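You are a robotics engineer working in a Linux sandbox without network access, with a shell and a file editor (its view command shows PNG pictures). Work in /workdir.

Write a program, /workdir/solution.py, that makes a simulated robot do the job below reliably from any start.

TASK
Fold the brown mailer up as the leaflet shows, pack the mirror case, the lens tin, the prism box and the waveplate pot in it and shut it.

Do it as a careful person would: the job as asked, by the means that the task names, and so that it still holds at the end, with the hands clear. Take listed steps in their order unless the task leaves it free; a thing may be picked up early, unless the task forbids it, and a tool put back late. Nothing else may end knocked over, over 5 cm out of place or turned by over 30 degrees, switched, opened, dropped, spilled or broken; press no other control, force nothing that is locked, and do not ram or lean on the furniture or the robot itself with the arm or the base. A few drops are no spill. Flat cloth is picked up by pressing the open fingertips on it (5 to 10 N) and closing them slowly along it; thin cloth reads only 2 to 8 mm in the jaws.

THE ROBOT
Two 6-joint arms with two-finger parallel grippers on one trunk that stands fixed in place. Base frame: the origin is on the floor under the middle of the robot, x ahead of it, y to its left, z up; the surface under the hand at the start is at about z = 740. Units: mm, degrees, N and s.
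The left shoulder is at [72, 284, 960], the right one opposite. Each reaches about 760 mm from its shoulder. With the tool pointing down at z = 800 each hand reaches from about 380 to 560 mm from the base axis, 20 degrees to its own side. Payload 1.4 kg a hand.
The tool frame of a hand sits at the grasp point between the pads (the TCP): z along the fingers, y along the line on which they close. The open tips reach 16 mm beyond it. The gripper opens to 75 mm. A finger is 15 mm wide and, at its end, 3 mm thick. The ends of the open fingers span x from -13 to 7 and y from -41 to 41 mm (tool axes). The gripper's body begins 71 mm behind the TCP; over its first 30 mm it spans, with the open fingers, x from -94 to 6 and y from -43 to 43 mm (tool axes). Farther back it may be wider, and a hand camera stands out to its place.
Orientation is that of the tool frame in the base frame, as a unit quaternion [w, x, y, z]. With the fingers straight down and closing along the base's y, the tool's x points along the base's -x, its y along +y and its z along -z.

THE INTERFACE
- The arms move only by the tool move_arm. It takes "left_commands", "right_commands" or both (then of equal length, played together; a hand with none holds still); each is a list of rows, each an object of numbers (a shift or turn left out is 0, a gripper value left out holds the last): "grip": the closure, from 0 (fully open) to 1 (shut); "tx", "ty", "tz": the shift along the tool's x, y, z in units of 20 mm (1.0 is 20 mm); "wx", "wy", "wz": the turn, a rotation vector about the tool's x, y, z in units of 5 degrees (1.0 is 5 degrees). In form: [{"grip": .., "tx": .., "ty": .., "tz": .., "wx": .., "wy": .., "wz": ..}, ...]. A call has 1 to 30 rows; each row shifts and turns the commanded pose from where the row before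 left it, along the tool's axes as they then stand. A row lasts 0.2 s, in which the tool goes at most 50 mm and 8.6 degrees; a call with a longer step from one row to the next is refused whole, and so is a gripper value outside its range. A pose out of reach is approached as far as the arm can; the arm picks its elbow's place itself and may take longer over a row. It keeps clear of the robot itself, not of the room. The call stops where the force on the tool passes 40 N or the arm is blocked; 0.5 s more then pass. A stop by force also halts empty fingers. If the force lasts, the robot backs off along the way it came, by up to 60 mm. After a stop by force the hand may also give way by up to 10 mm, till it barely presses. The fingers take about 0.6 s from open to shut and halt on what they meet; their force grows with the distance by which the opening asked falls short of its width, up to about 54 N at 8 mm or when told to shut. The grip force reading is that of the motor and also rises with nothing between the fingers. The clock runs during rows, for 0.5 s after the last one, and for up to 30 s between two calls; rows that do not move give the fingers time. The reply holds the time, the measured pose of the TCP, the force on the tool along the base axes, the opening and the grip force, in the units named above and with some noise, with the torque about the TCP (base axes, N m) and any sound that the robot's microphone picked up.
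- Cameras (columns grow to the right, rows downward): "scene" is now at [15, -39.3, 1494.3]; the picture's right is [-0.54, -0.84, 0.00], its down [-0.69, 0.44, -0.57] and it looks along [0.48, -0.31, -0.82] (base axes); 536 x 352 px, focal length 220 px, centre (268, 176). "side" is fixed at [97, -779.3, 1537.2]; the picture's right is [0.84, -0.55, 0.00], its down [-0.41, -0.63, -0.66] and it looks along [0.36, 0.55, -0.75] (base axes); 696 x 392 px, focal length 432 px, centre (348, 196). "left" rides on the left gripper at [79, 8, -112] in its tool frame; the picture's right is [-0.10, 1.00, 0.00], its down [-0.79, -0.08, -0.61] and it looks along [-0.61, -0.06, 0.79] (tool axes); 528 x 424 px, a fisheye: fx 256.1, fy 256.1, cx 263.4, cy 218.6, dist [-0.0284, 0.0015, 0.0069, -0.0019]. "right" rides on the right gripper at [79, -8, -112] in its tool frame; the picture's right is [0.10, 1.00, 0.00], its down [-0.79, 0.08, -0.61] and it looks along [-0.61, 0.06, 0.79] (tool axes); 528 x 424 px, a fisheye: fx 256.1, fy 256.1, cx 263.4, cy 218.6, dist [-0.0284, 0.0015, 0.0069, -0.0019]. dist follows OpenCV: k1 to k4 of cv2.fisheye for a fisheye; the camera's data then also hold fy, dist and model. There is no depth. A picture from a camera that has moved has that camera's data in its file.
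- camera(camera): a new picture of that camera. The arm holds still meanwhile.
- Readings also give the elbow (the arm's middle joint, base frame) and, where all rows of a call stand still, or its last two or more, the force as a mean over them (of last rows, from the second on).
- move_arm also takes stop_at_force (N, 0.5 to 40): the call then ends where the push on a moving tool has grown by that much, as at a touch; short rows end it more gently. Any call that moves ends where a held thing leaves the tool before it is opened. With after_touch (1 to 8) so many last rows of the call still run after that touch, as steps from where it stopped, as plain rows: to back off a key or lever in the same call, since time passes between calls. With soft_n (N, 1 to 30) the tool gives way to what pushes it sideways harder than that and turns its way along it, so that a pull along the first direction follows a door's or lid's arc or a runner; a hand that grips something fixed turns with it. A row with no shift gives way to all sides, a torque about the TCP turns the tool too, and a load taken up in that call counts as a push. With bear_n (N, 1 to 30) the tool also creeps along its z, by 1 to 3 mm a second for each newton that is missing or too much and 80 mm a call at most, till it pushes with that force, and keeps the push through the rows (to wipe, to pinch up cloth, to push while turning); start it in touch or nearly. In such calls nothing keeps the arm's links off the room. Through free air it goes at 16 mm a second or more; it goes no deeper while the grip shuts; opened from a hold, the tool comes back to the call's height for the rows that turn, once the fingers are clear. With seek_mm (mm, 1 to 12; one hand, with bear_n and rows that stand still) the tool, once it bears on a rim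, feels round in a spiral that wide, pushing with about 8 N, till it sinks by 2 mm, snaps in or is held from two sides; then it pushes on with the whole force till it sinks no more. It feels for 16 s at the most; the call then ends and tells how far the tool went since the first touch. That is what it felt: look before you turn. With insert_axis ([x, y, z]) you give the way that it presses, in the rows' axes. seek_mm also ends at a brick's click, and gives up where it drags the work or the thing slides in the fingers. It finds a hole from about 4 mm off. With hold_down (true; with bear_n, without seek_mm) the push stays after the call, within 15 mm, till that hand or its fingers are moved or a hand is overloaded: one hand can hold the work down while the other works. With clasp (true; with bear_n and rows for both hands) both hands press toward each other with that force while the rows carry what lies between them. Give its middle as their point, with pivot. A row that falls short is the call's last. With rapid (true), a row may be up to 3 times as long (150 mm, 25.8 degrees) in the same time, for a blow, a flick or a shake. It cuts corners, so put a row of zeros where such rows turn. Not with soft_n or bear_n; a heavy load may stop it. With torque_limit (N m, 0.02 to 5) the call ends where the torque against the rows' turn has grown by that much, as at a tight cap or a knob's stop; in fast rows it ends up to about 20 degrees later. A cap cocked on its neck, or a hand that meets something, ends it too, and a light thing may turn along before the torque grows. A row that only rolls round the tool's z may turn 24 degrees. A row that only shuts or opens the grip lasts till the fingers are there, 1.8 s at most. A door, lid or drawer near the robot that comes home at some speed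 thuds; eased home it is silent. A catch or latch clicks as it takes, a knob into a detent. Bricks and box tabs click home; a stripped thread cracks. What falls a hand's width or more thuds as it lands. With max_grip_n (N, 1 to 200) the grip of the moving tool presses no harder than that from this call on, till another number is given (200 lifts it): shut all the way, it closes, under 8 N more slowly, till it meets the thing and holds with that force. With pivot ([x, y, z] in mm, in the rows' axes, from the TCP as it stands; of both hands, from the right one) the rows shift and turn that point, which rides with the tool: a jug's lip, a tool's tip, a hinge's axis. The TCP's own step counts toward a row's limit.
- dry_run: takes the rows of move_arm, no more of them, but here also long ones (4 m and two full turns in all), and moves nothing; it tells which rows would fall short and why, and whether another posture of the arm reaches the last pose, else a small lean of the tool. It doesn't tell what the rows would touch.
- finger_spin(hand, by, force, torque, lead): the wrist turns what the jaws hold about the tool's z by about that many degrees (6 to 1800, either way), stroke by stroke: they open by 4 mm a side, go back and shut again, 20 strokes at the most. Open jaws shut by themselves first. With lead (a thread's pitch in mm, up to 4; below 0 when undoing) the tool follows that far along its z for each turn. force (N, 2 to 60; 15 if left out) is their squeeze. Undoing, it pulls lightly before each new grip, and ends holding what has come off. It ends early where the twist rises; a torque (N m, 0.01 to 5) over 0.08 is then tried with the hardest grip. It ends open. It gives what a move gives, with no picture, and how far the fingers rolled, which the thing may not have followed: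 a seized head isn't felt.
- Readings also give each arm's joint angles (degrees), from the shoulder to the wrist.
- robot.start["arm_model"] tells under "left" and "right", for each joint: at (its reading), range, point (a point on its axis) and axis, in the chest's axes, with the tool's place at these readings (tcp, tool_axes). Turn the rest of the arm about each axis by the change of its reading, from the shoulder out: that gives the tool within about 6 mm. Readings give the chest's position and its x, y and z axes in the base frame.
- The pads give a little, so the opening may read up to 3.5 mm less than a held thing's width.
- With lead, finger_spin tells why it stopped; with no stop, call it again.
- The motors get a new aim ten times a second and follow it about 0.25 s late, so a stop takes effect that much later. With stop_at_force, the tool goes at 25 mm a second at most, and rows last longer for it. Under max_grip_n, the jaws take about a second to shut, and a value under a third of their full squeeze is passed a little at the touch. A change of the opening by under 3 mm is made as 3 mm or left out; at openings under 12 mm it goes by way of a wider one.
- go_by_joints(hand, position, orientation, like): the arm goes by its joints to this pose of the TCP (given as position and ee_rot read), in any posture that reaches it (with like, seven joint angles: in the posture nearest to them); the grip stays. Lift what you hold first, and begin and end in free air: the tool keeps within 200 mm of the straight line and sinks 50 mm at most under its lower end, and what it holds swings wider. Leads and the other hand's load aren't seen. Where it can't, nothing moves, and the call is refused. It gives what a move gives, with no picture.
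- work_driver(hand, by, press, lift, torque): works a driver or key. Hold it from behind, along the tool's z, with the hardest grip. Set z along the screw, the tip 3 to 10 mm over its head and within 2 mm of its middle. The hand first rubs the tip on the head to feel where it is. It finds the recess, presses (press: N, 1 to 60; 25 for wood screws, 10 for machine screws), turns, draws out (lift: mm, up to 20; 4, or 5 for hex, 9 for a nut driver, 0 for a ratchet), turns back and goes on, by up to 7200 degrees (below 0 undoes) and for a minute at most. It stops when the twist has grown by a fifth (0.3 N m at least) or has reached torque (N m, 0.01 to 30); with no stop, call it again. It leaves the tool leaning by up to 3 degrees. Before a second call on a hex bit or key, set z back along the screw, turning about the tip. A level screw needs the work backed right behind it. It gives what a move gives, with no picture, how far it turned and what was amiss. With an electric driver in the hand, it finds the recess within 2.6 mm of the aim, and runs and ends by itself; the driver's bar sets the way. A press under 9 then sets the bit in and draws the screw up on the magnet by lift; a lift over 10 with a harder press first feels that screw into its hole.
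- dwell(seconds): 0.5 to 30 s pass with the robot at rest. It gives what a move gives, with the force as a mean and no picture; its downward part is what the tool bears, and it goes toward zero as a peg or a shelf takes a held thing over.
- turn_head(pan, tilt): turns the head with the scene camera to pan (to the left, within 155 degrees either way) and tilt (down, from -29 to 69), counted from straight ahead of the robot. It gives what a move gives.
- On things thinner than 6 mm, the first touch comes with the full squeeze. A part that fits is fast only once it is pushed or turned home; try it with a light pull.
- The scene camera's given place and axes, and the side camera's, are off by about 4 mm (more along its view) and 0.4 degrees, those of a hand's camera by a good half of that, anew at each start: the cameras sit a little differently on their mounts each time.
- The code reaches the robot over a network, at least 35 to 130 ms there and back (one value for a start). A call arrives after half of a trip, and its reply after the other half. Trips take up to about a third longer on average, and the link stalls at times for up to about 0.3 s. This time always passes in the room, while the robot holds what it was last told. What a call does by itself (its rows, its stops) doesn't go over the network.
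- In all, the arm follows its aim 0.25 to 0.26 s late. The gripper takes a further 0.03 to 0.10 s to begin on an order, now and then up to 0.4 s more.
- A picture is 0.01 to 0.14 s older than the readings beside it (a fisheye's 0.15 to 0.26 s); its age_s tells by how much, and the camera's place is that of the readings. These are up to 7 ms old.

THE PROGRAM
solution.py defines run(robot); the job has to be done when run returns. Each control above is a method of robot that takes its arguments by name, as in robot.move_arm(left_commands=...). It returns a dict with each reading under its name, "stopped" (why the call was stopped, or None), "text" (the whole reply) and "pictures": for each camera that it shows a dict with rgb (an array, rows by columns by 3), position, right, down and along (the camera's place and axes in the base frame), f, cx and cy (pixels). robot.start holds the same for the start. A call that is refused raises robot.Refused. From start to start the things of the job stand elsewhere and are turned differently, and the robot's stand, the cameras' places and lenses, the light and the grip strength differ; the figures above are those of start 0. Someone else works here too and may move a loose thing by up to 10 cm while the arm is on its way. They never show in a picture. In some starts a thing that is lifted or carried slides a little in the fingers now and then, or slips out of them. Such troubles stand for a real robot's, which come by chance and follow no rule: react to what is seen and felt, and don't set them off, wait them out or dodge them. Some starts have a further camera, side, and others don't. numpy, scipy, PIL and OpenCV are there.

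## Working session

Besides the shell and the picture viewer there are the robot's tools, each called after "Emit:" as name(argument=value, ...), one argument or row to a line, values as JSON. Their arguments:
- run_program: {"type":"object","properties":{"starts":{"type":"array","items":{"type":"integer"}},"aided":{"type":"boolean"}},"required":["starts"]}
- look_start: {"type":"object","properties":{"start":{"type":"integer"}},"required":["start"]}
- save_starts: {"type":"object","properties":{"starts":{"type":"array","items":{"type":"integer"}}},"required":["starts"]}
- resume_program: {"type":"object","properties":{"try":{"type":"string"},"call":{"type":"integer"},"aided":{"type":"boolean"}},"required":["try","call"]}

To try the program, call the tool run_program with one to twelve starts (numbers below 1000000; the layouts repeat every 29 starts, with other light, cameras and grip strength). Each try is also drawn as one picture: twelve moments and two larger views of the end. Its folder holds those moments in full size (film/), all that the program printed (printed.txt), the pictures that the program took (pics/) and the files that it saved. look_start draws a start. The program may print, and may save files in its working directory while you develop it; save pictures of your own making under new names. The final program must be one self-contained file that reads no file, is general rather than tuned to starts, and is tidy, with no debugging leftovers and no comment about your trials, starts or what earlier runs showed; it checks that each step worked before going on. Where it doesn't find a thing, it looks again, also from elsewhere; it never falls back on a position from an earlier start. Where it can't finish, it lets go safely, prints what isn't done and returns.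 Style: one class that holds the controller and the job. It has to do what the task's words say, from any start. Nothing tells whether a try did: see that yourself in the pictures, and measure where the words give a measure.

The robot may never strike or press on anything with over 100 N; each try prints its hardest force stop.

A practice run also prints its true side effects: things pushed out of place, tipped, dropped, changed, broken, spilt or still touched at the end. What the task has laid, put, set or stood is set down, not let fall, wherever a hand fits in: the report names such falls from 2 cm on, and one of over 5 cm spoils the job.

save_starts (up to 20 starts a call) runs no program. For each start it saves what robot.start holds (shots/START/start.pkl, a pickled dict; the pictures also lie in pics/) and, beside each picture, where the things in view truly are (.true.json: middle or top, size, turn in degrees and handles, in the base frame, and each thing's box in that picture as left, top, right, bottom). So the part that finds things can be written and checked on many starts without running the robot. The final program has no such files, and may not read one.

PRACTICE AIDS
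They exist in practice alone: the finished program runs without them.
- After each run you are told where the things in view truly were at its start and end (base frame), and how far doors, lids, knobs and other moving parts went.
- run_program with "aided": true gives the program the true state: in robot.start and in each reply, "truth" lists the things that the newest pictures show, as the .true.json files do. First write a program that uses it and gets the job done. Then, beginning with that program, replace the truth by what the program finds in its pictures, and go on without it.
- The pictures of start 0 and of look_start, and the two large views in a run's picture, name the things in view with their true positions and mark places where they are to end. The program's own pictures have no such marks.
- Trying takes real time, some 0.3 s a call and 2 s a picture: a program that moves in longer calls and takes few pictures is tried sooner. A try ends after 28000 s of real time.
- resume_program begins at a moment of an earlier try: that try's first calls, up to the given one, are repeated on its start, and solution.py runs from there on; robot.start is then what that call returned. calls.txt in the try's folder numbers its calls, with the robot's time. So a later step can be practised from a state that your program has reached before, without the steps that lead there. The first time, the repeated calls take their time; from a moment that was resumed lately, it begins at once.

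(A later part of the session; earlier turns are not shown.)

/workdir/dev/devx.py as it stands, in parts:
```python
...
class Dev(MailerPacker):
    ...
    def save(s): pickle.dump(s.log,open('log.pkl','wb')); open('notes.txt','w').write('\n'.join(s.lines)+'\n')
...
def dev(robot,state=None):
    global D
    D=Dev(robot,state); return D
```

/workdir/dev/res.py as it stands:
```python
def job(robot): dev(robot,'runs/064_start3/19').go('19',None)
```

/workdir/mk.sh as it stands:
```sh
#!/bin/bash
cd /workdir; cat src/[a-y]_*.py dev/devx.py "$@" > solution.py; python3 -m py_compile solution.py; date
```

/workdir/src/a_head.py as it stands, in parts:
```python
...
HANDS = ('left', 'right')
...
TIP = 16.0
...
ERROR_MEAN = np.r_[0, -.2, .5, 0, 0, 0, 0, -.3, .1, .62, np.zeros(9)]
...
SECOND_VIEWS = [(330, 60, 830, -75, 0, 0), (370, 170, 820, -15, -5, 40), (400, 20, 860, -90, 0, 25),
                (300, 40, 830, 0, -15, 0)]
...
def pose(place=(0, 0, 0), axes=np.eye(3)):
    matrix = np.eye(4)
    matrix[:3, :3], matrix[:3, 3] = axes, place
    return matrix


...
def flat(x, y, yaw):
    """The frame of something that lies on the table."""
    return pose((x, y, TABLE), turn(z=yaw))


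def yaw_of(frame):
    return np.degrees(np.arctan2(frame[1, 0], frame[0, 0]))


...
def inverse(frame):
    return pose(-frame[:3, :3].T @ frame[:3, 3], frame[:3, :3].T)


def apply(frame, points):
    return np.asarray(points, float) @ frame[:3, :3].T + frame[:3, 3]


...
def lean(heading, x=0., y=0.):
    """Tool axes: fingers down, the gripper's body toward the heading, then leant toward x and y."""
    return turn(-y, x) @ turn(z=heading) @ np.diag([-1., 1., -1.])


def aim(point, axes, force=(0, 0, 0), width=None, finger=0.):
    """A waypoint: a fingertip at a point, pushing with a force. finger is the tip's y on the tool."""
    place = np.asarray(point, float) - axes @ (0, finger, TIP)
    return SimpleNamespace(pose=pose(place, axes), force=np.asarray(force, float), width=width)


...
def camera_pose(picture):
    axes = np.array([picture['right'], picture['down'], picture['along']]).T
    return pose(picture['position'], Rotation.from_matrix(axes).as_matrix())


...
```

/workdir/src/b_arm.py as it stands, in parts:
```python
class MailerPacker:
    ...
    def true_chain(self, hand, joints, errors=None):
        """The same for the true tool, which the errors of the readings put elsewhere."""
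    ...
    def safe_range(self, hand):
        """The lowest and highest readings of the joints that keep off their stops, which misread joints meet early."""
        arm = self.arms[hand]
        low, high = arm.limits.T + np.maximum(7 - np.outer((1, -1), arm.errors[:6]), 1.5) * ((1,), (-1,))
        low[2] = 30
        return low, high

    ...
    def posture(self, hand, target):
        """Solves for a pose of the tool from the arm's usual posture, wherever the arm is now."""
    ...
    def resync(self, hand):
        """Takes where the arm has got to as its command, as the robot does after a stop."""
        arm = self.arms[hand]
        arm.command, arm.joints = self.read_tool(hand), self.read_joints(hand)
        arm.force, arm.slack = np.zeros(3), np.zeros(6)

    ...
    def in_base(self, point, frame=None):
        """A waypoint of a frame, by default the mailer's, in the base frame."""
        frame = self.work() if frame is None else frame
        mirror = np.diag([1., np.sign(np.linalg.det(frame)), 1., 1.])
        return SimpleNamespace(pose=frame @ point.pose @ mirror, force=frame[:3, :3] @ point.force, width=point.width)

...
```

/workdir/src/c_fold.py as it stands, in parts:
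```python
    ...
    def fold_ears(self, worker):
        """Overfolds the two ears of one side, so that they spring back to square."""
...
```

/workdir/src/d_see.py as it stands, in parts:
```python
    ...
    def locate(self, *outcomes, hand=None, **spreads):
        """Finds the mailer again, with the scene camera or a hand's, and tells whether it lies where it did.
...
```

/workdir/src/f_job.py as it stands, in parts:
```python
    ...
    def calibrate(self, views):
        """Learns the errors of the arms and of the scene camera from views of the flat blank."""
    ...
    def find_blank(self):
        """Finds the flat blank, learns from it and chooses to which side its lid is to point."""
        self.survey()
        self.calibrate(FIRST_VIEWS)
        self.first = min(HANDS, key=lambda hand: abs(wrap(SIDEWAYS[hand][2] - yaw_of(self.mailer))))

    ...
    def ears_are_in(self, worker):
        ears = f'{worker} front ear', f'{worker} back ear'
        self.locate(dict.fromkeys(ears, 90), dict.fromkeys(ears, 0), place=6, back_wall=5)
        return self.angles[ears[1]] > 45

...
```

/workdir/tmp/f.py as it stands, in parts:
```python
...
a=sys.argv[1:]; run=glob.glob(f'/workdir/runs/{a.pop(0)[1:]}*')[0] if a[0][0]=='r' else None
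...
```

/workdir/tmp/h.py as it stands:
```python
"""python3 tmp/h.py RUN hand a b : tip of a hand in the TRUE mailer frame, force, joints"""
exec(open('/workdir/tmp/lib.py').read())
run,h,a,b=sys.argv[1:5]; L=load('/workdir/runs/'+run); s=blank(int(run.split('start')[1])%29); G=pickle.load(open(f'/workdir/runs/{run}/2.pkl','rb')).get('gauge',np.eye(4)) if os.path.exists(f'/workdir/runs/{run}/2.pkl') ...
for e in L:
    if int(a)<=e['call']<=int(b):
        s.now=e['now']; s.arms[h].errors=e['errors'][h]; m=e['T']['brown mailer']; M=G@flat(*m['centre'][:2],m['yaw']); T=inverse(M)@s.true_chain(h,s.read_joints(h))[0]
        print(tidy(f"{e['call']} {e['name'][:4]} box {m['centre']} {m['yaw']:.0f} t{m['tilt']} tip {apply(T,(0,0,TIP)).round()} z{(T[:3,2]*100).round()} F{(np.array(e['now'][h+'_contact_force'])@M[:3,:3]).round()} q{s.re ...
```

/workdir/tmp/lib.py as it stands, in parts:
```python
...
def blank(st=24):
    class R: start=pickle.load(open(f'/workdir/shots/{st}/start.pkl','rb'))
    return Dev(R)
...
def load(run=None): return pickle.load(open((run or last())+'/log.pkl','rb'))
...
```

Emit:
run_program(
  starts=[108],
  aided=true,
)

```text
start 108: the program ran to its end; ended at 521 s after 234 calls; force stops 0; side effects: wj mailer front is still touched; picture: runs/077_start108/film.png
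truly, at the start (base frame, mm): brown mailer middle [408.0, -152.0, 741.0], turned -72.0 degrees; mirror case middle [411.0, 222.0, 749.0], turned 22.0 degrees; brown mailer inside top [412.0, -151.0, 743.0], turned -72.0 degrees; lens tin middle [597.0, 184.0, 749.0], turned 139.0 degrees; prism box middle [395.0, -542.0, 749.0], turned -140.0 degrees; waveplate pot middle [651.0, -539.0, 749.0], turned 104.0 degrees; brown mailer left front ear middle [275.0, -52.0, 741.0], turned to -0.0 degrees (shut 90.0, open 0.0); brown mailer left wall top middle [356.0, 15.0, 741.0], turned to 0.0 degrees (shut 90.0, open 0.0); brown mailer left inner wall middle [345.0, 48.0, 741.0], turned to 0.0 degrees (shut 90.0, open 0.0); brown mailer left outer wall middle [366.0, -18.0, 741.0], turned to 0.0 degrees (shut 90.0, open 0.0); brown mailer right front ear middle [357.0, -310.0, 741.0], turned to -0.0 degrees (shut 90.0, open 0.0); brown mailer left back ear middle [460.0, 6.0, 741.0], turned to 0.0 degrees (shut 90.0, open 0.0); brown mailer front wall middle [315.0, -181.0, 741.0], turned to 0.0 degrees (shut 90.0, open 0.0); brown mailer right outer wall middle [450.0, -285.0, 741.0], turned to 0.0 degrees (shut 90.0, open 0.0); brown mailer right wall top middle [461.0, -319.0, 741.0], turned to 0.0 degrees (shut 90.0, open 0.0); brown mailer right inner wall middle [471.0, -351.0, 741.0], turned to 0.0 degrees (shut 90.0, open 0.0)
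truly, at the end (base frame, mm): brown mailer middle [390.0, -1.0, 742.0], turned -90.0 degrees; mirror case middle [392.0, 429.0, 749.0], turned 22.0 degrees; brown mailer inside top [394.0, -1.0, 743.0], turned -90.0 degrees; lens tin middle [486.0, 409.0, 749.0], turned 166.0 degrees; prism box middle [395.0, -542.0, 749.0], turned -140.0 degrees; waveplate pot middle [486.0, -468.0, 749.0], turned 104.0 degrees; brown mailer right front ear middle [353.0, -106.0, 772.0], turned to 88.9 degrees (shut 90.0, open 0.0); brown mailer front wall middle [323.0, 0.0, 773.0], turned to 89.0 degrees (shut 90.0, open 0.0); brown mailer right outer wall middle [390.0, -141.0, 742.0], turned to 0.1 degrees (shut 90.0, open 0.0); brown mailer right back ear middle [436.0, -107.0, 779.0], turned to 87.0 degrees (shut 90.0, open 0.0); brown mailer right wall top middle [390.0, -176.0, 742.0], turned to -0.0 degrees (shut 90.0, open 0.0); brown mailer left inner wall middle [391.0, 209.0, 742.0], turned to -0.5 degrees (shut 90.0, open 0.0); brown mailer left wall top middle [391.0, 174.0, 742.0], turned to -0.4 degrees (shut 90.0, open 0.0); brown mailer left front ear middle [354.0, 104.0, 772.0], turned to 90.6 degrees (shut 90.0, open 0.0); brown mailer left outer wall middle [391.0, 139.0, 742.0], turned to 0.5 degrees (shut 90.0, open 0.0); brown mailer left lid wing middle [491.0, 120.0, 867.0], turned to 0.1 degrees (shut 90.0, open 0.0)
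truly, parts that move: brown mailer left front ear turns from 90 (shut) to 0 (open) degrees: -0 at the start, -22.4 to 152.1 on the way, 90.6 at the end; brown mailer left wall top turns from 90 (shut) to 0 (open) degrees: 0 at the start, -1.6 to 0 on the way, -0.4 at the end; brown mailer left inner wall turns from 90 (shut) to 0 (open) degrees: 0 at the start, -1.6 to 0 on the way, -0.5 at the end; brown mailer left outer wall turns from 90 (shut) to 0 (open) degrees: 0 at the start, -0.2 to 0.7 on the way, 0.5 at the end; brown mailer right front ear turns from 90 (shut) to 0 (open) degrees: -0 at the start, -22.4 to 149.5 on the way, 88.9 at the end; brown mailer left back ear turns from 90 (shut) to 0 (open) degrees: 0 at the start, -20.5 to 145.7 on the way, 86.5 at the end; brown mailer front wall turns from 90 (shut) to 0 (open) degrees: 0 at the start, -0.1 to 144.5 on the way, 89 at the end; brown mailer right outer wall turns from 90 (shut) to 0 (open) degrees: 0 at the start, 0 to 0.4 on the way, 0.1 at the end
DONE 234
```

```bash
cd /workdir && sed -n '/state 1 /,$p' runs/077_start108/notes.txt | cut -c1-210; diff <(cut -d' ' -f1,4 runs/076_start108/calls.txt) <(cut -d' ' -f1,4 runs/077_start108/calls.txt) | head -5; sed -n '199p;204p' runs/07[67]_start108/calls.txt
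```

```text
== state 1 clear the table call 86
guide [-12 -12 0] #92 d=-106,23,55 | l [-266 -20 3] e[-17 -16 -1] F[0 1 6] w0.0 | r [49 107 7] e[-11 26 3] F[1 3 2] w0.0
 fit 0.95 #98 d=1,1,-1
guide [-3 -6 0] #104 d=-1,10,6 | l [-110 186 3] e[-16 -3 -1] F[0 0 6] w0.0 | r [71 -94 4] e[1 8 0] F[-2 0 8] w0.0
 fit 0.95 #110 d=1,1,-0
 fit 0.95 #131 d=1,1,-0
cal [array([-0.5, 0.2, 0.6, 2.2, -1.9, -0.5]), array([0.1, 0.1, 0.2, -6.2, 2 , -2.8])] eye [-2 2.9 -4.7 0.1 0.1 0.3] gauge [-1.1 -0.1 -0.5]
 fit 0.95 #133 d=-0,-0,-0
== state 2 lay the blank out call 133
 fit 0.95 #137 d=-0,-0,0
edge #140 d=-0,-0,0 | r [-38 -114 6] e[-3 0 1] F[-1 -9 6] w30.4
lift #143 d=-0,-0,0 tilt 7 FW=2 BW=7 | r [-39 -112 30] e[-4 0 -2] F[-1 -7 -1] w30.6
edge #145 d=-0,-0,0 FW=1 BW=0 | r [-36 -114 6] e[-1 1 1] F[0 -9 6] w30.4
lift #151 d=-1,8,0 tilt 29 FW=9 BW=29 | r [-36 -84 104] e[-1 -2 -3] F[-2 -9 2] w30.6
floor held #156 d=-0,1,0 FW=13 BW=8 LT=-2 LI=-2 | l [-44 5 5] e[1 -5 0] F[1 -1 20] w0.0 | r [36 -117 2] e[1 -3 -5] F[0 -1 -2] w0.0
hook #157 d=1,1,0 FW=62 | r [35 -89 42] e[0 -1 -7] F[2 -4 -3] w0.0
 fit 0.91 w453/550/606 FW~28(28) BW~7(8) #161 d=-2,-0,-1 tilt 1 FW=28
== state 3 loosen the walls call 161
 fit 0.92 FW~34(28) BW~7(8) #166 d=-0,1,-1
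BW 130 #169 d=-2,1,-1 BW=126 LID=-3 | l [1 29 52] e[1 -8 10] F[-3 3 5] w0.0
BW max #172 d=-2,1,-1 BW=145 LID=1 LBE=-20 RBE=-20 | l [1 15 39] e[1 -9 10] F[-1 2 8] w0.0
BW rest #174 d=-3,-1,-1 BW=85 LBE=-8 RBE=-8
 fit 0.94 w422/10390/9038 FW~27(28) BW~85(85) LID~1(1) #175 d=-1,0,-1
== state 4 stand the back wall up call 175
 fit 0.93 BW~86(85) #179 d=0,-0,-1
FW max #183 d=0,0,-1 FW=144 LFE=-22 RFE=-22 | r [36 -27 34] e[1 -5 2] F[-2 -6 9] w0.0 | l [-51 5 4] e[-1 -3 -1] F[0 0 22] w0.0
FW rest #188 d=0,1,-1 FW=86 LFE=-10 RFE=-10
 fit 0.93 w467/520/782 FW~87(86) BW~85(85) LID~1(1) #189 d=-0,0,-1
== state 5 stand the front wall up call 189
 fit 0.94 FW~87(86) BW~85(85) LID~1(1) #190 d=-0,0,-1
pinch #193 d=-0,0,-1 FW=89 | l [-34 -66 36] e[2 1 1] F[-1 2 1] w2.3
 fit 0.94 FW~87(86) BW~82(80) LID~-1(1) #199 d=0,-0,-1 FW=86 BW=80
pinch #202 d=0,-0,-1 FW=89 | l [-71 -68 32] e[-3 -1 -3] F[0 0 1] w2.2
 fit 0.94 FW~87(89) BW~82(80) #204 d=1,-1,-0
back ear #208 d=1,-2,0 BW=75 RBE=146 | r [68 41 31] e[-3 4 5] F[0 -1 0] w0.0
front ear #212 d=1,-2,0 RFE=150 RBE=87 | r [73 -42 25] e[2 -7 -1] F[0 0 0] w0.0
 fit 0.95 w489/1137 BW~77(75) #214 d=1,-1,0 RFE=89
== state 6 fold the right ears in call 214
 fit 0.95 FW~88(86) BW~76(75) LID~-0(1) #219 d=0,-1,0 FW=86
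pinch #222 d=0,-1,0 FW=89 | r [-69 -67 35] e[-1 0 0] F[0 0 1] w2.2
 fit 0.94 FW~88(89) BW~76(75) #224 d=0,-0,0
back ear #228 d=0,-0,0 LBE=145 | l [69 43 32] e[-2 6 6] F[0 0 1] w0.0
front ear #232 d=0,-0,0 LFE=152 LBE=86 | l [71 -43 25] e[0 -8 -1] F[1 -1 1] w0.0
 fit 0.93 w772/1408 BW~76(74) #234 d=1,0,0 LFE=91
== state 7 fold the left ears in call 234
219c219
< 219 move_arm
---
> 219 camera
223,226c223,226
199 416.9 s camera
204 425.6 s camera
```

```bash
cd /workdir && python3 - <<'E'
from PIL import Image
ims=[Image.open(f'runs/076_start108/pics/{n}_scene.png').crop((170,130,370,250)).resize((600,360),Image.BICUBIC) for n in ('219','220','230','235','246','257')]
o=Image.new('RGB',(1200,1080))
for i,m in enumerate(ims): o.paste(m,(i%2*600,i//2*360))
o.save('tmp/a.png')
E
cat tmp/f.py; cat tmp/lib.py
```

```text
"""python3 tmp/f.py [run] call ... : top views with truth (green) and fit (red) outlines"""
exec(open('/workdir/tmp/lib.py').read())
a=sys.argv[1:]; run=glob.glob(f'/workdir/runs/{a.pop(0)[1:]}*')[0] if a[0][0]=='r' else None
L=load(run); s=blank(); ims=[]
for c in map(int,a):
    i=[k for k,e in enumerate(L) if e['call']==c][0]; e=L[i]; n=L[min(i+1,len(L)-1)]; hn,p=next(iter(e['reply']['pictures'].items()))
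    s.now=e['now']; s.clutter=e['clutter']; s.things=e['things']
    for h in HANDS: s.arms[h].errors=np.r_[e['errors'][h],0,0,0][:19]
    cam=camera_pose(p)@shift(e['eye']) if hn=='scene' else s.true_chain(hn,p['joints'])[0]@p['mount']@shift(s.arms[hn].errors[10:16]); step=1.5; low=e['mailer'][:2,3]+60*e['mailer'][:2,1]-330
    im=top_view(p,cam,low,(660,660),step); im=bright(np.clip(im,0,255)).copy(); card,seen=s.card_view(p,cam,low,(660,660),step)
    cv=np.dstack([card*255*seen,card*255*seen,np.where(seen,card*255,120)]).astype(np.uint8)
    for I in (im,cv):
        m=s.silhouette(cam,*(e['fits'][-1][4] if 'fits' in e else (n['mailer'],n['angles'])),low,card.shape,step)>.5
        cv2.drawContours(I,cv2.findContours(m.astype(np.uint8),cv2.RETR_LIST,1)[0],-1,(255,0,0),1)
        ims.append(np.ascontiguousarray(I.transpose(1,0,2)[::-1,::-1]))
if hn!='scene' and len(a)==1: ims.append(p['rgb'])
sheet(ims,3 if len(ims)==3 else 4 if len(ims)>2 else 2,w=380 if len(ims)>3 else 480)
import glob,pickle,sys,os
exec(''.join(open(f).read() for f in sorted(glob.glob('/workdir/src/[a-y]_*.py')))+open('/workdir/dev/devx.py').read())
def blank(st=24):
    class R: start=pickle.load(open(f'/workdir/shots/{st}/start.pkl','rb'))
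    return Dev(R)
def last(k=-1): return sorted(glob.glob('/workdir/runs/*'))[k]
def load(run=None): return pickle.load(open((run or last())+'/log.pkl','rb'))
def bright(im,g=.7): return (255*(im/255.)**g).astype(np.uint8)
def sheet(ims,cols,w=None,name='a'):
    w=w or ims[0].shape[1]; ims=[cv2.resize(i,(w,int(i.shape[0]*w/i.shape[1])),interpolation=cv2.INTER_CUBIC if w>i.shape[1] else cv2.INTER_AREA) for i in ims]
    h=max(i.shape[0] for i in ims); ims=[np.pad(i,((0,h-i.shape[0]),(0,0),(0,0))) for i in ims]
    ims+=[ims[0]*0]*(-len(ims)%cols)
    cv2.imwrite(f'/workdir/tmp/{name}.png',np.vstack([np.hstack(ims[i:i+cols]) for i in range(0,len(ims),cols)])[...,::-1])
def trace(L,a=0,b=9999):
    for e in L:
        if a<=e['call']<=b and 'brown mailer' in e['T']:
            m=e['T']['brown mailer']; print(e['call'],e['name'],m['centre'],m['yaw'],m['tilt'],[np.round(e['now'][h+'_position']).tolist() for h in HANDS],' '.join('%s=%.0f'%(v,e['T']['brown mailer '+k]['now']) for k,v in SHORT.items() if 'brown mailer '+k in e['T'] and v in ('FW','BW','LID','TK','LW','RW')))
```

View /workdir/tmp/a.png

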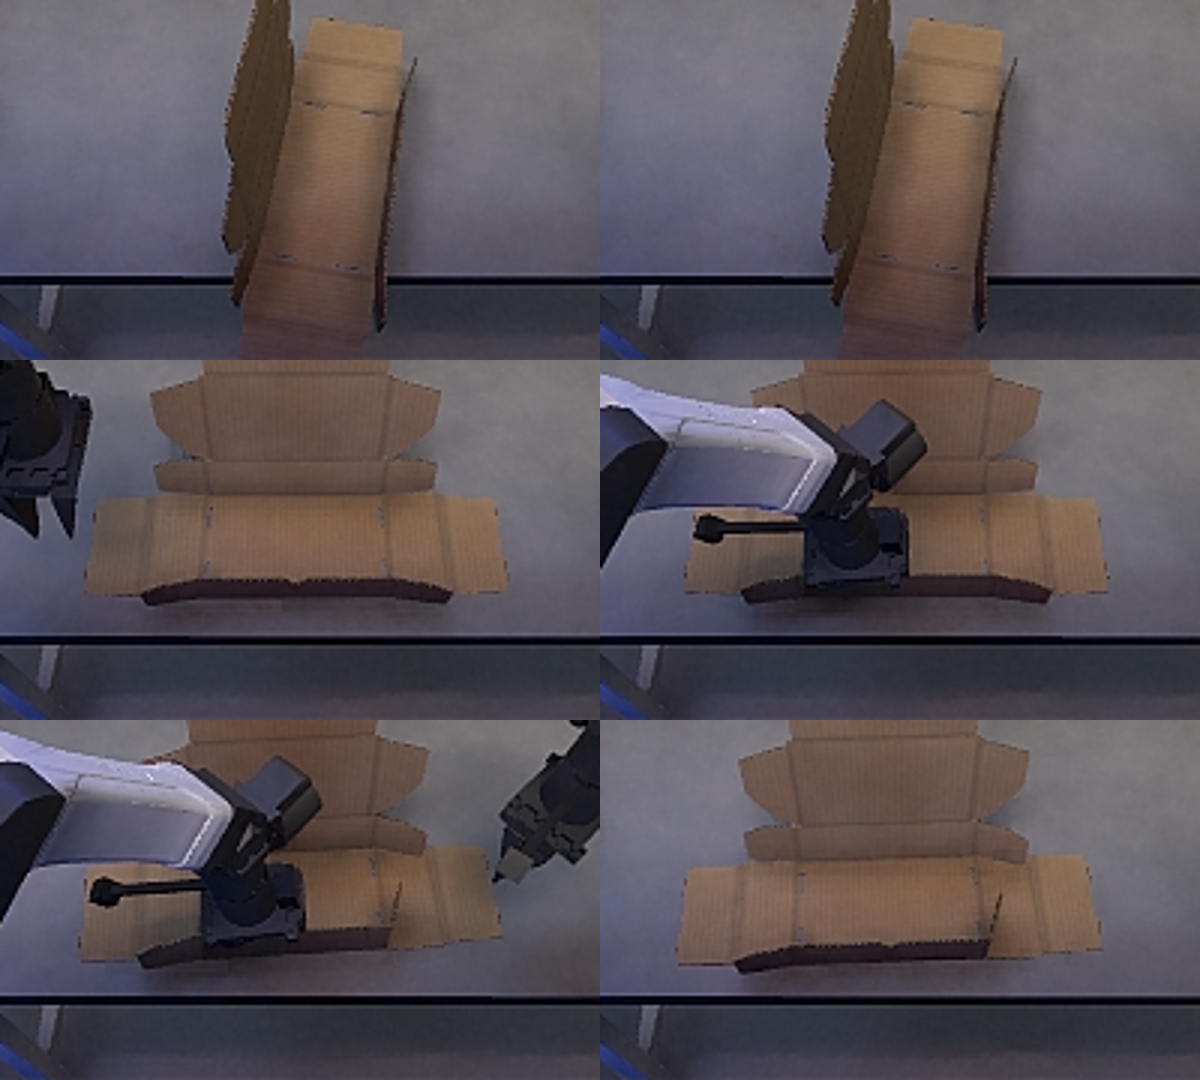

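```bash
cd /workdir && python3 tmp/h.py 077_start108 right 204 213; python3 tmp/h.py 077_start108 left 202 213 | cut -c1-120; cat > tmp/q.py <<'E'
exec(open('/workdir/tmp/lib.py').read())
S=pickle.load(open('/workdir/runs/077_start108/6.pkl','rb')); s=blank(108%29); s.__dict__.update(S)
h='right'; print(s.arms[h].limits.T, s.safe_range(h), s.arms[h].errors)
for lie in ((390,0,-90),(381,18,-86),(390,10,-83)):
  s.mailer=flat(*lie); s.side=1
  for w in (aim((215,60,110),lean(50,36,5)),aim((200,110,50),lean(50,36,5)),aim((136,100,26),lean(54,36,6)),aim((150,73,26),lean(51,38,0))):
    q,m=s.posture(h,s.in_base(w).pose); print(lie,q,round(m,1),s.in_base(w).pose[:3,3])
E
python3 tmp/q.py
```

```text
204 came box [392, -1, 742] -90 t0 tip [469 -149 231] z[0 0 -100] F[0 1 0] q[-40 9 94 83 88 -7]
205 move box [392, -1, 742] -90 t0 tip [213 61 111] z[-58 -9 -81] F[-1 -3 0] q[-6 55 64 78 53 33]
206 move box [392, -1, 742] -90 t0 tip [133 105 32] z[-59 -9 -80] F[1 1 -1] q[3 73 47 70 51 41]
207 move box [391, -1, 742] -90 t0 tip [67 44 31] z[-37 45 -81] F[0 0 2] q[19 35 125 -9 76 100]
208 dwel box [391, -1, 742] -90 t0 tip [67 43 31] z[-37 45 -81] F[0 -1 0] q[19 35 125 -9 76 100]
209 move box [391, -1, 742] -90 t0 tip [198 -8 89] z[-42 16 -89] F[-1 0 0] q[-3 24 116 37 62 57]
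210 move box [391, -1, 742] -90 t0 tip [138 -100 24] z[-8 24 -97] F[0 0 0] q[23 15 143 13 89 87]
211 move box [391, -1, 742] -90 t0 tip [72 -40 25] z[-33 -18 -93] F[0 1 0] q[18 43 102 45 66 83]
212 dwel box [391, -1, 742] -90 t0 tip [72 -41 25] z[-33 -18 -93] F[0 0 0] q[18 43 102 45 66 83]
213 move box [391, -1, 742] -90 t0 tip [199 -27 119] z[-17 0 -99] F[-1 1 -1] q[5 24 103 59 78 53]
202 move box [392, -1, 741] -90 t0 tip [-71 -69 32] z[17 2 -99] F[0 0 1] q[45 28 115 27 85 -44]
203 move box [392, -1, 742] -90 t0 tip [-70 -71 30] z[17 0 -99] F[1 1 15] q[45 28 114 28 84 -44]
204 came box [392, -1, 742] -90 t0 tip [-70 -71 30] z[17 0 -99] F[1 1 15] q[45 28 114 28 84 -44]
205 move box [392, -1, 742] -90 t0 tip [-70 -71 30] z[17 0 -99] F[1 0 15] q[45 28 114 28 84 -44]
206 move box [392, -1, 742] -90 t0 tip [-70 -71 30] z[17 0 -99] F[0 0 16] q[45 28 114 28 84 -44]
207 move box [391, -1, 742] -90 t0 tip [-70 -70 30] z[17 0 -99] F[1 0 16] q[45 28 114 28 84 -45]
208 dwel box [391, -1, 742] -90 t0 tip [-70 -70 30] z[17 0 -99] F[1 0 16] q[45 28 114 28 84 -45]
209 move box [391, -1, 742] -90 t0 tip [-70 -70 30] z[17 0 -99] F[-1 1 18] q[45 28 114 28 84 -45]
210 move box [391, -1, 742] -90 t0 tip [-70 -70 30] z[17 0 -99] F[0 1 15] q[45 28 114 28 84 -45]
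211 move box [391, -1, 742] -90 t0 tip [-70 -70 30] z[17 0 -99] F[0 0 16] q[45 28 114 28 84 -45]
212 dwel box [391, -1, 742] -90 t0 tip [-70 -70 30] z[17 0 -99] F[1 -1 17] q[45 28 114 27 84 -45]
213 move box [391, -1, 742] -90 t0 tip [-70 -70 30] z[17 0 -99] F[0 -1 18] q[45 28 114 27 84 -45]
[[-148.  -88.    2.  -88.    2. -118.]
 [ 173.  118.  175.   88.  178.  118.]] (array([-141.1,  -81.1,   30. ,  -74.8,    7. , -108.2]), array([165.9, 110.9, 167.8,  86.5, 169. , 113.8])) [  0.1   0.1   0.2  -6.2   2.   -2.8  -0.2  -0.4   0.1   0.6   1.2  -1.2   4.8   0.1   0.2   0.1 -23.8   8.1   3.9]
(390, 0, -90) [-6.6 54.9 64.  77.7 52.8 33.1] 0.0 [ 451.3 -224.4  862.9]
(390, 0, -90) [-4.3 75.8 36.8 82.4 52.4 35.9] 0.0 [ 501.3 -209.4  802.9]
(390, 0, -90) [ 3.2 73.2 47.4 70.1 51.5 40.6] 0.0 [ 491.6 -145.4  778.9]
(390, 0, -90) [ 0.9 59.3 76.1 49.9 49.8 43.1] 0.0 [ 463.  -159.9  778.6]
(381, 18, -86) [-3.2 58.6 56.9 81.5 52.9 32.3] 0.0 [ 457.8 -201.6  862.9]
(381, 18, -86) [-1.2 79.  30.  86.5 53.4 42.5] 5.6 [ 506.6 -183.1  802.9]
(381, 18, -86) [ 6.4 78.5 36.5 76.3 51.5 39.6] 0.0 [ 492.5 -119.9  778.9]
(381, 18, -86) [ 4.  62.  70.5 53.5 49.7 42. ] 0.0 [ 465.  -136.4  778.6]
(390, 10, -83) [-3.3 64.4 45.1 86.5 53.2 30.5] 1.3 [ 478.2 -205.2  862.9]
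(390, 10, -83) [-1.3 78.1 30.  86.5 57.  60.4] 17.9 [ 526.  -184.3  802.9]
(390, 10, -83) [ 6.1 81.3 30.  77.2 51.9 38.9] 2.1 [ 508.5 -121.9  778.9]
(390, 10, -83) [ 3.7 68.8 56.6 63.2 49.8 37.8] 0.0 [ 481.9 -139.8  778.6]
```

```bash
cd /workdir && cat runs/076_start108/pics/133_left.json | cut -c1-700; echo; cat runs/076_start108/pics/235_scene.json | cut -c1-600; python3 - <<'E'
from PIL import Image
ims=[Image.open(f'/workdir/runs/076_start108/pics/{n}_scene.png').crop((170,130,370,250)).resize((600,360),Image.BICUBIC) for n in ('258','263','274','285')]
o=Image.new('RGB',(1200,720))
for i,m in enumerate(ims): o.paste(m,(i%2*600,i//2*360))
o.save('/workdir/tmp/a.png')
E
```

```text
{"position": [307.2, 140.1, 960.5], "right": [0.9812, 0.1885, 0.0397], "down": [0.1194, -0.7571, 0.6422], "along": [0.1511, -0.6254, -0.7655], "f": 256.1, "cx": 263.4, "cy": 218.6, "fy": 256.1, "dist": [-0.0284, 0.0015, 0.0069, -0.0019], "model": "fisheye", "age_s": 0.21}

{"position": [21.0, 0.1, 1488.6], "right": [0.0012, -1.0, 0.0], "down": [-0.8656, -0.0011, -0.5008], "along": [0.5008, 0.0006, -0.8656], "f": 238.1, "cx": 268.0, "cy": 176.0, "age_s": 0.051}
```

View /workdir/tmp/a.png

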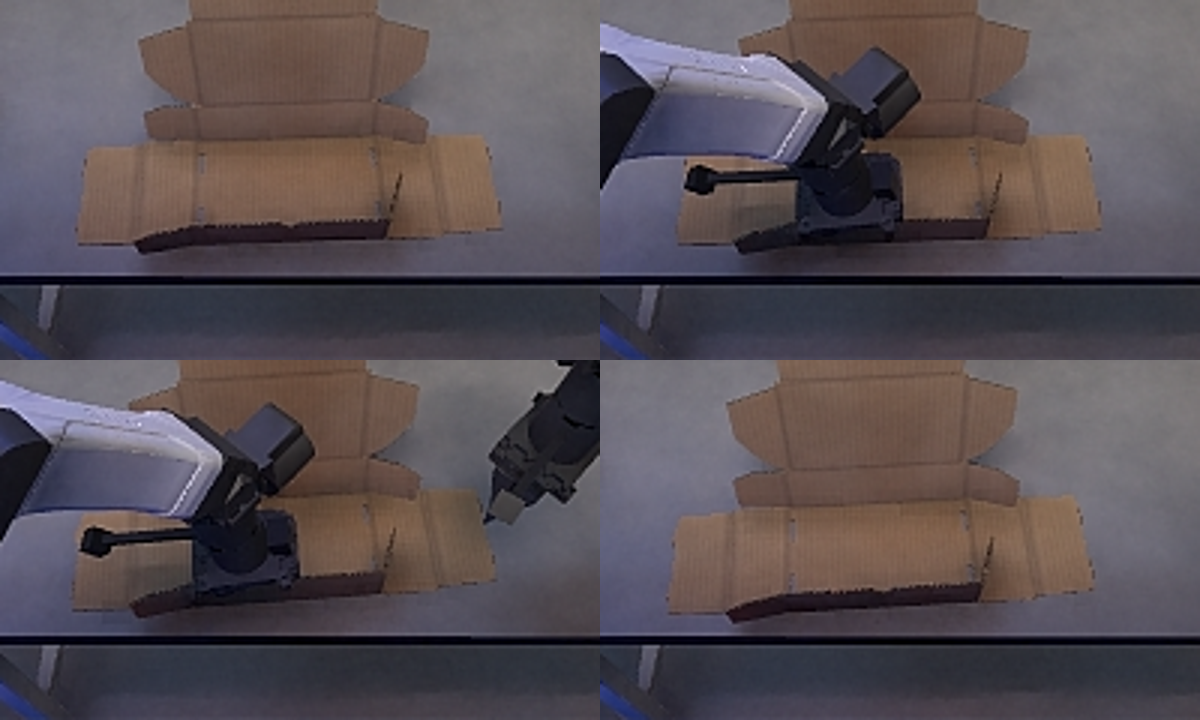

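```bash
cd /workdir && cat > tmp/replay.py <<'E'
"""rebuilds the calibration of an unlogged run from its pictures: RUN DEVRUN"""
exec(open('/workdir/tmp/lib.py').read())
import json
from PIL import Image
run,devrun=sys.argv[1:3]; L=load('/workdir/runs/'+devrun)
def pic(f):
    p=json.load(open(f[:-4]+'.json')); p['rgb']=np.array(Image.open(f).convert('RGB')); return p
files=sorted(glob.glob(f'/workdir/runs/{run}/pics/*.png'))[4:]
files=[f for f in files if not os.path.basename(f).startswith('000')]
E=[e for e in L if e['name']=='camera']
S=pickle.load(open(f'/workdir/runs/{devrun}/0.pkl','rb'))
class Rep(Dev):
    def call(s,name,**kw):
        if name!='camera': return {'stopped':None,'text':''}
        f=files[s.k]; e=E[s.k]; s.k+=1; c=kw['camera']; assert c in f,(c,f)
        p=pic(f); s.now=dict(e['now']); s.calls=e['call']
        for h in HANDS: s.resync(h)
        if c in HANDS:
            T=camera_pose(p)@inverse(e['reply']['pictures'][c]['mount']); x,y,z,w=Rotation.from_matrix(T[:3,:3]).as_quat()
            s.now[c+'_position']=T[:3,3]; s.now[c+'_ee_rot']=[w,x,y,z]; s.resync(c)
        return {'pictures':{c:p}}
    def swing(s,*a,**k): pass
    def home(s,*a): pass
s=blank(108%29); s.__class__=Rep; s.k=0; s.T={}
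for h in HANDS: s.arms[h]=S['arms'][h]; s.arms[h].errors=ERROR_MEAN.copy()
s.find_blank()
S1=pickle.load(open(f'/workdir/runs/{devrun}/1.pkl','rb')); s.things=S1['things']
s.k=[i for i,e in enumerate(E) if e['call']==110][0]; s.mailer=L[110]['mailer']; s.locate(place=25); s.calibrate(SECOND_VIEWS)
print('\n'.join(s.lines)); print([(v[0],v[1]) for v in s.views])
S6=pickle.load(open(f'/workdir/runs/{devrun}/5.pkl','rb'))
for h in HANDS:
    print(h,s.arms[h].errors,'\n',S6['arms'][h].errors)
    for q in ([3,73,47,70,51,41],[19,35,125,-9,76,100],[18,43,102,45,66,83],[45,28,114,28,84,-44]):
        print(q,apply(s.true_chain(h,np.array(q,float))[0],(0,0,TIP))-apply(s.true_chain(h,np.array(q,float),S6['arms'][h].errors)[0],(0,0,TIP)))
for c in (199,204):
    s.k=[i for i,e in enumerate(E) if e['call']==c][0]; s.mailer=E[s.k]['mailer']; s.angles=E[s.k]['angles']; s.locate(place=6,back_wall=3,front_wall=2); print(s.lines[-1],s.mailer[:2,3],yaw_of(s.mailer))
pickle.dump(dict(errors={h:s.arms[h].errors for h in HANDS},eye=s.eye_error,mailer=s.mailer,angles=s.angles),open('/workdir/tmp/rep.pkl','wb'))
E
python3 tmp/replay.py 076_start108 077_start108
```

```text
 fit 0.95 #6
 fit 0.95 #27
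cal [array([-0.4, -0.1, 0.5, 2.2, -1.9, -0.5]), array([0.2, 0 , -0.1, -6.1, 2.1, -2.7])] eye [0.7 2.6 -3.4 0.1 0 0.4] gauge 
 fit 0.95 #110
 fit 0.95 #131
cal [array([-0.5, 0.1, 0.7, 2.3, -1.8, -0.6]), array([0.1, 0.2, -0.1, -6.1, 2 , -2.8])] eye [0.2 3.2 -3.9 0.2 0 0.3] gauge 
[('left', 0), ('left', 0), ('left', 0), ('left', 0), ('right', 0), ('right', 0), ('right', 0), ('right', 0), ('left', 1), ('left', 1), ('left', 1), ('left', 1), ('right', 1), ('right', 1), ('right', 1), ('right', 1)]
left [-0.5  0.1  0.7  2.3 -1.8 -0.6  0.4 -0.4  0.1  0.6 -1.  -1.1 -0.5  0.3 -0.   0.  13.2  2.4 -2.5] 
 [-0.5  0.2  0.6  2.2 -1.9 -0.5  0.4 -0.5  0.1  0.6 -0.9 -1.7 -0.5  0.3 -0.   0.  13.   2.5 -1.8]
[3, 73, 47, 70, 51, 41] [ 0.1  0.  -0.4]
[19, 35, 125, -9, 76, 100] [ 0.1  0.  -0.5]
[18, 43, 102, 45, 66, 83] [ 0.   0.1 -0.4]
[45, 28, 114, 28, 84, -44] [ 0.2  0.1 -0.4]
right [  0.1   0.2  -0.1  -6.1   2.   -2.8  -0.2  -0.5   0.1   0.6   1.1  -1.5   4.7   0.1   0.2   0.1 -24.    7.9   3.3] 
 [  0.1   0.1   0.2  -6.2   2.   -2.8  -0.2  -0.4   0.1   0.6   1.2  -1.2   4.8   0.1   0.2   0.1 -23.8   8.1   3.9]
[3, 73, 47, 70, 51, 41] [ 0.2 -0.1  0.2]
[19, 35, 125, -9, 76, 100] [ 0.7  0.2 -0. ]
[18, 43, 102, 45, 66, 83] [0.5 0.1 0. ]
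[45, 28, 114, 28, 84, -44] [0.4 0.3 0. ]
 fit 0.94 FW~87 BW~80 #199 [392.   -0.7] -89.9617582216698
 fit 0.93 FW~87 BW~81 #204 [393.6  -0.8] -90.39085187925374
```

```bash
cd /workdir && cat res.sh; sed -n '205,214p' runs/077_start108/calls.txt | awk '{printf "%s:%s ", $1,$2}'; python3 - <<'E'
exec(open('/workdir/tmp/lib.py').read())
S=pickle.load(open('/workdir/runs/077_start108/6.pkl','rb')); S5=pickle.load(open('/workdir/runs/077_start108/5.pkl','rb')); R=pickle.load(open('/workdir/tmp/rep.pkl','rb'))
S['arms']['right']=S5['arms']['right']
for h in HANDS: S['arms'][h].errors=R['errors'][h]
S.update(eye_error=R['eye'],mailer=R['mailer'],angles=R['angles'],calls=204,T={},shown={})
pickle.dump(S,open('/workdir/state/x108.pkl','wb'))
E
cat > dev/x1.py <<'E'
def job(robot):
    s=dev(robot,'state/x108')
    s.fold_ears('right'); s.pic('side'); s.ears_are_in('right')
E
./mk.sh dev/x1.py
```

```text
#!/bin/bash
# ./res.sh RUN STATE [UNTIL] : builds a solution.py that goes on after a kept state
cd /workdir; R=$(ls -d runs/$1*); U=None; [ -n "$3" ] && U="'$3'"
echo "def job(robot): dev(robot,'$R/$2').go('$2',$U)" > dev/res.py; ./mk.sh dev/res.py; echo $R; grep "== state $2 " $R/notes.txt
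205:423.8 206:425.4 207:429.3 208:439.9 209:443.2 210:445.0 211:448.4 212:459.0 213:461.7 214:461.8 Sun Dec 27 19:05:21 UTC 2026
```

Emit:
resume_program(
  try="076_start108",
  call=204,
  aided=true,
)

```text
start 108: the program ran to its end; ended at 467 s after 11 calls; force stops 0; side effects: wj mailer front is still touched; picture: runs/078_start108/film.png
truly, at the start (base frame, mm): brown mailer middle [408.0, -152.0, 741.0], turned -72.0 degrees; mirror case middle [411.0, 222.0, 749.0], turned 22.0 degrees; brown mailer inside top [412.0, -151.0, 743.0], turned -72.0 degrees; lens tin middle [597.0, 184.0, 749.0], turned 139.0 degrees; prism box middle [395.0, -542.0, 749.0], turned -140.0 degrees; waveplate pot middle [651.0, -539.0, 749.0], turned 104.0 degrees; brown mailer left front ear middle [275.0, -52.0, 741.0], turned to -0.0 degrees (shut 90.0, open 0.0); brown mailer left wall top middle [356.0, 15.0, 741.0], turned to 0.0 degrees (shut 90.0, open 0.0); brown mailer left inner wall middle [345.0, 48.0, 741.0], turned to 0.0 degrees (shut 90.0, open 0.0); brown mailer left outer wall middle [366.0, -18.0, 741.0], turned to 0.0 degrees (shut 90.0, open 0.0); brown mailer right front ear middle [357.0, -310.0, 741.0], turned to -0.0 degrees (shut 90.0, open 0.0); brown mailer left back ear middle [460.0, 6.0, 741.0], turned to 0.0 degrees (shut 90.0, open 0.0); brown mailer front wall middle [315.0, -181.0, 741.0], turned to 0.0 degrees (shut 90.0, open 0.0); brown mailer right outer wall middle [450.0, -285.0, 741.0], turned to 0.0 degrees (shut 90.0, open 0.0); brown mailer right wall top middle [461.0, -319.0, 741.0], turned to 0.0 degrees (shut 90.0, open 0.0); brown mailer right inner wall middle [471.0, -351.0, 741.0],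 turned to 0.0 degrees (shut 90.0, open 0.0)
truly, at the end (base frame, mm): brown mailer middle [393.0, -1.0, 742.0], turned -90.0 degrees; mirror case middle [400.0, 428.0, 749.0], turned 21.0 degrees; brown mailer inside top [397.0, -1.0, 743.0], turned -90.0 degrees; prism box middle [395.0, -542.0, 749.0], turned -140.0 degrees; waveplate pot middle [487.0, -472.0, 749.0], turned 104.0 degrees; brown mailer left front ear middle [321.0, 134.0, 772.0], turned to -9.0 degrees (shut 90.0, open 0.0); brown mailer front wall middle [326.0, -1.0, 773.0], turned to 89.3 degrees (shut 90.0, open 0.0); brown mailer left outer wall middle [393.0, 139.0, 742.0], turned to 0.5 degrees (shut 90.0, open 0.0); brown mailer left wall top middle [393.0, 174.0, 742.0], turned to -0.4 degrees (shut 90.0, open 0.0); brown mailer right inner wall middle [393.0, -210.0, 742.0], turned to -0.0 degrees (shut 90.0, open 0.0); brown mailer right wall top middle [393.0, -175.0, 742.0], turned to -0.0 degrees (shut 90.0, open 0.0); brown mailer right front ear middle [356.0, -105.0, 772.0], turned to 90.1 degrees (shut 90.0, open 0.0); brown mailer right outer wall middle [393.0, -141.0, 742.0], turned to 0.1 degrees (shut 90.0, open 0.0); brown mailer right lid wing middle [491.0, -121.0, 867.0], turned to -1.1 degrees (shut 90.0, open 0.0); brown mailer right back ear middle [458.0, -134.0, 773.0], turned to 17.2 degrees (shut 90.0, open 0.0); brown mailer back wall middle [467.0, -1.0, 772.0], turned to 75.2 degrees (shut 90.0, open 0.0)
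truly, parts that move: brown mailer left front ear turns from 90 (shut) to 0 (open) degrees: -0 at the start, -21.9 to 0.1 on the way, -9 at the end; brown mailer left wall top turns from 90 (shut) to 0 (open) degrees: 0 at the start, -1.6 to 0 on the way, -0.4 at the end; brown mailer left inner wall turns from 90 (shut) to 0 (open) degrees: 0 at the start, -1.6 to 0 on the way, -0.5 at the end; brown mailer left outer wall turns from 90 (shut) to 0 (open) degrees: 0 at the start, -0.2 to 0.5 on the way, 0.5 at the end; brown mailer right front ear turns from 90 (shut) to 0 (open) degrees: -0 at the start, -21.9 to 151.3 on the way, 90.1 at the end; brown mailer left back ear turns from 90 (shut) to 0 (open) degrees: 0 at the start, -17.9 to 0.1 on the way, -5.9 at the end; brown mailer front wall turns from 90 (shut) to 0 (open) degrees: 0 at the start, 0 to 144.3 on the way, 89.3 at the end; brown mailer right outer wall turns from 90 (shut) to 0 (open) degrees: 0 at the start, 0 to 0.4 on the way, 0.1 at the end
DONE 215
```

```bash
cd /workdir && cat runs/078_start108/notes.txt | tail -60; python3 tmp/h.py 078_start108 right 200 216
```

```text
back ear #208 d=0,-1,0 FW=89 BW=80 LID=2 LFE=-9 RFE=-9 LBE=-6 RBE=17 | r [67 45 33] e[-4 8 7] F[0 0 1] w0.0
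front ear #212 d=0,-1,0 BW=76 RFE=151 | r [73 -43 25] e[2 -8 -1] F[1 0 1] w0.0
 fit 0.93 w1139/682 BW~78(76) #215 d=1,-1,0 RFE=90
205 move box [393, -1, 742] -90 t0 tip [214 58 110] z[-58 -8 -81] F[0 -1 0] q[-6 55 64 78 53 33]
206 move box [393, -1, 742] -90 t0 tip [133 103 33] z[-59 -8 -81] F[0 -3 1] q[3 73 46 70 52 41]
207 move box [393, -1, 742] -90 t0 tip [67 46 34] z[-37 46 -81] F[0 0 1] q[19 35 125 -9 77 100]
208 dwel box [393, -1, 742] -90 t0 tip [67 45 33] z[-37 46 -81] F[0 0 1] q[19 35 125 -9 77 100]
209 move box [393, -1, 742] -90 t0 tip [199 -11 90] z[-42 18 -89] F[0 2 0] q[-3 24 116 36 62 57]
210 move box [393, -1, 742] -90 t0 tip [137 -103 24] z[-8 24 -97] F[0 0 0] q[23 15 143 13 89 86]
211 move box [393, -1, 742] -90 t0 tip [73 -43 25] z[-33 -17 -93] F[0 0 1] q[18 43 102 45 66 84]
212 dwel box [393, -1, 742] -90 t0 tip [72 -44 25] z[-33 -18 -93] F[1 0 1] q[18 43 102 45 66 84]
213 move box [393, -1, 742] -90 t0 tip [199 -31 118] z[-17 -1 -99] F[0 1 -1] q[5 24 103 59 78 53]
214 came box [393, -1, 742] -90 t0 tip [199 -31 118] z[-17 -1 -99] F[0 1 -1] q[5 24 103 59 78 53]
215 came box [393, -1, 742] -90 t0 tip [199 -31 118] z[-17 -1 -99] F[0 1 -1] q[5 24 103 59 78 53]
```

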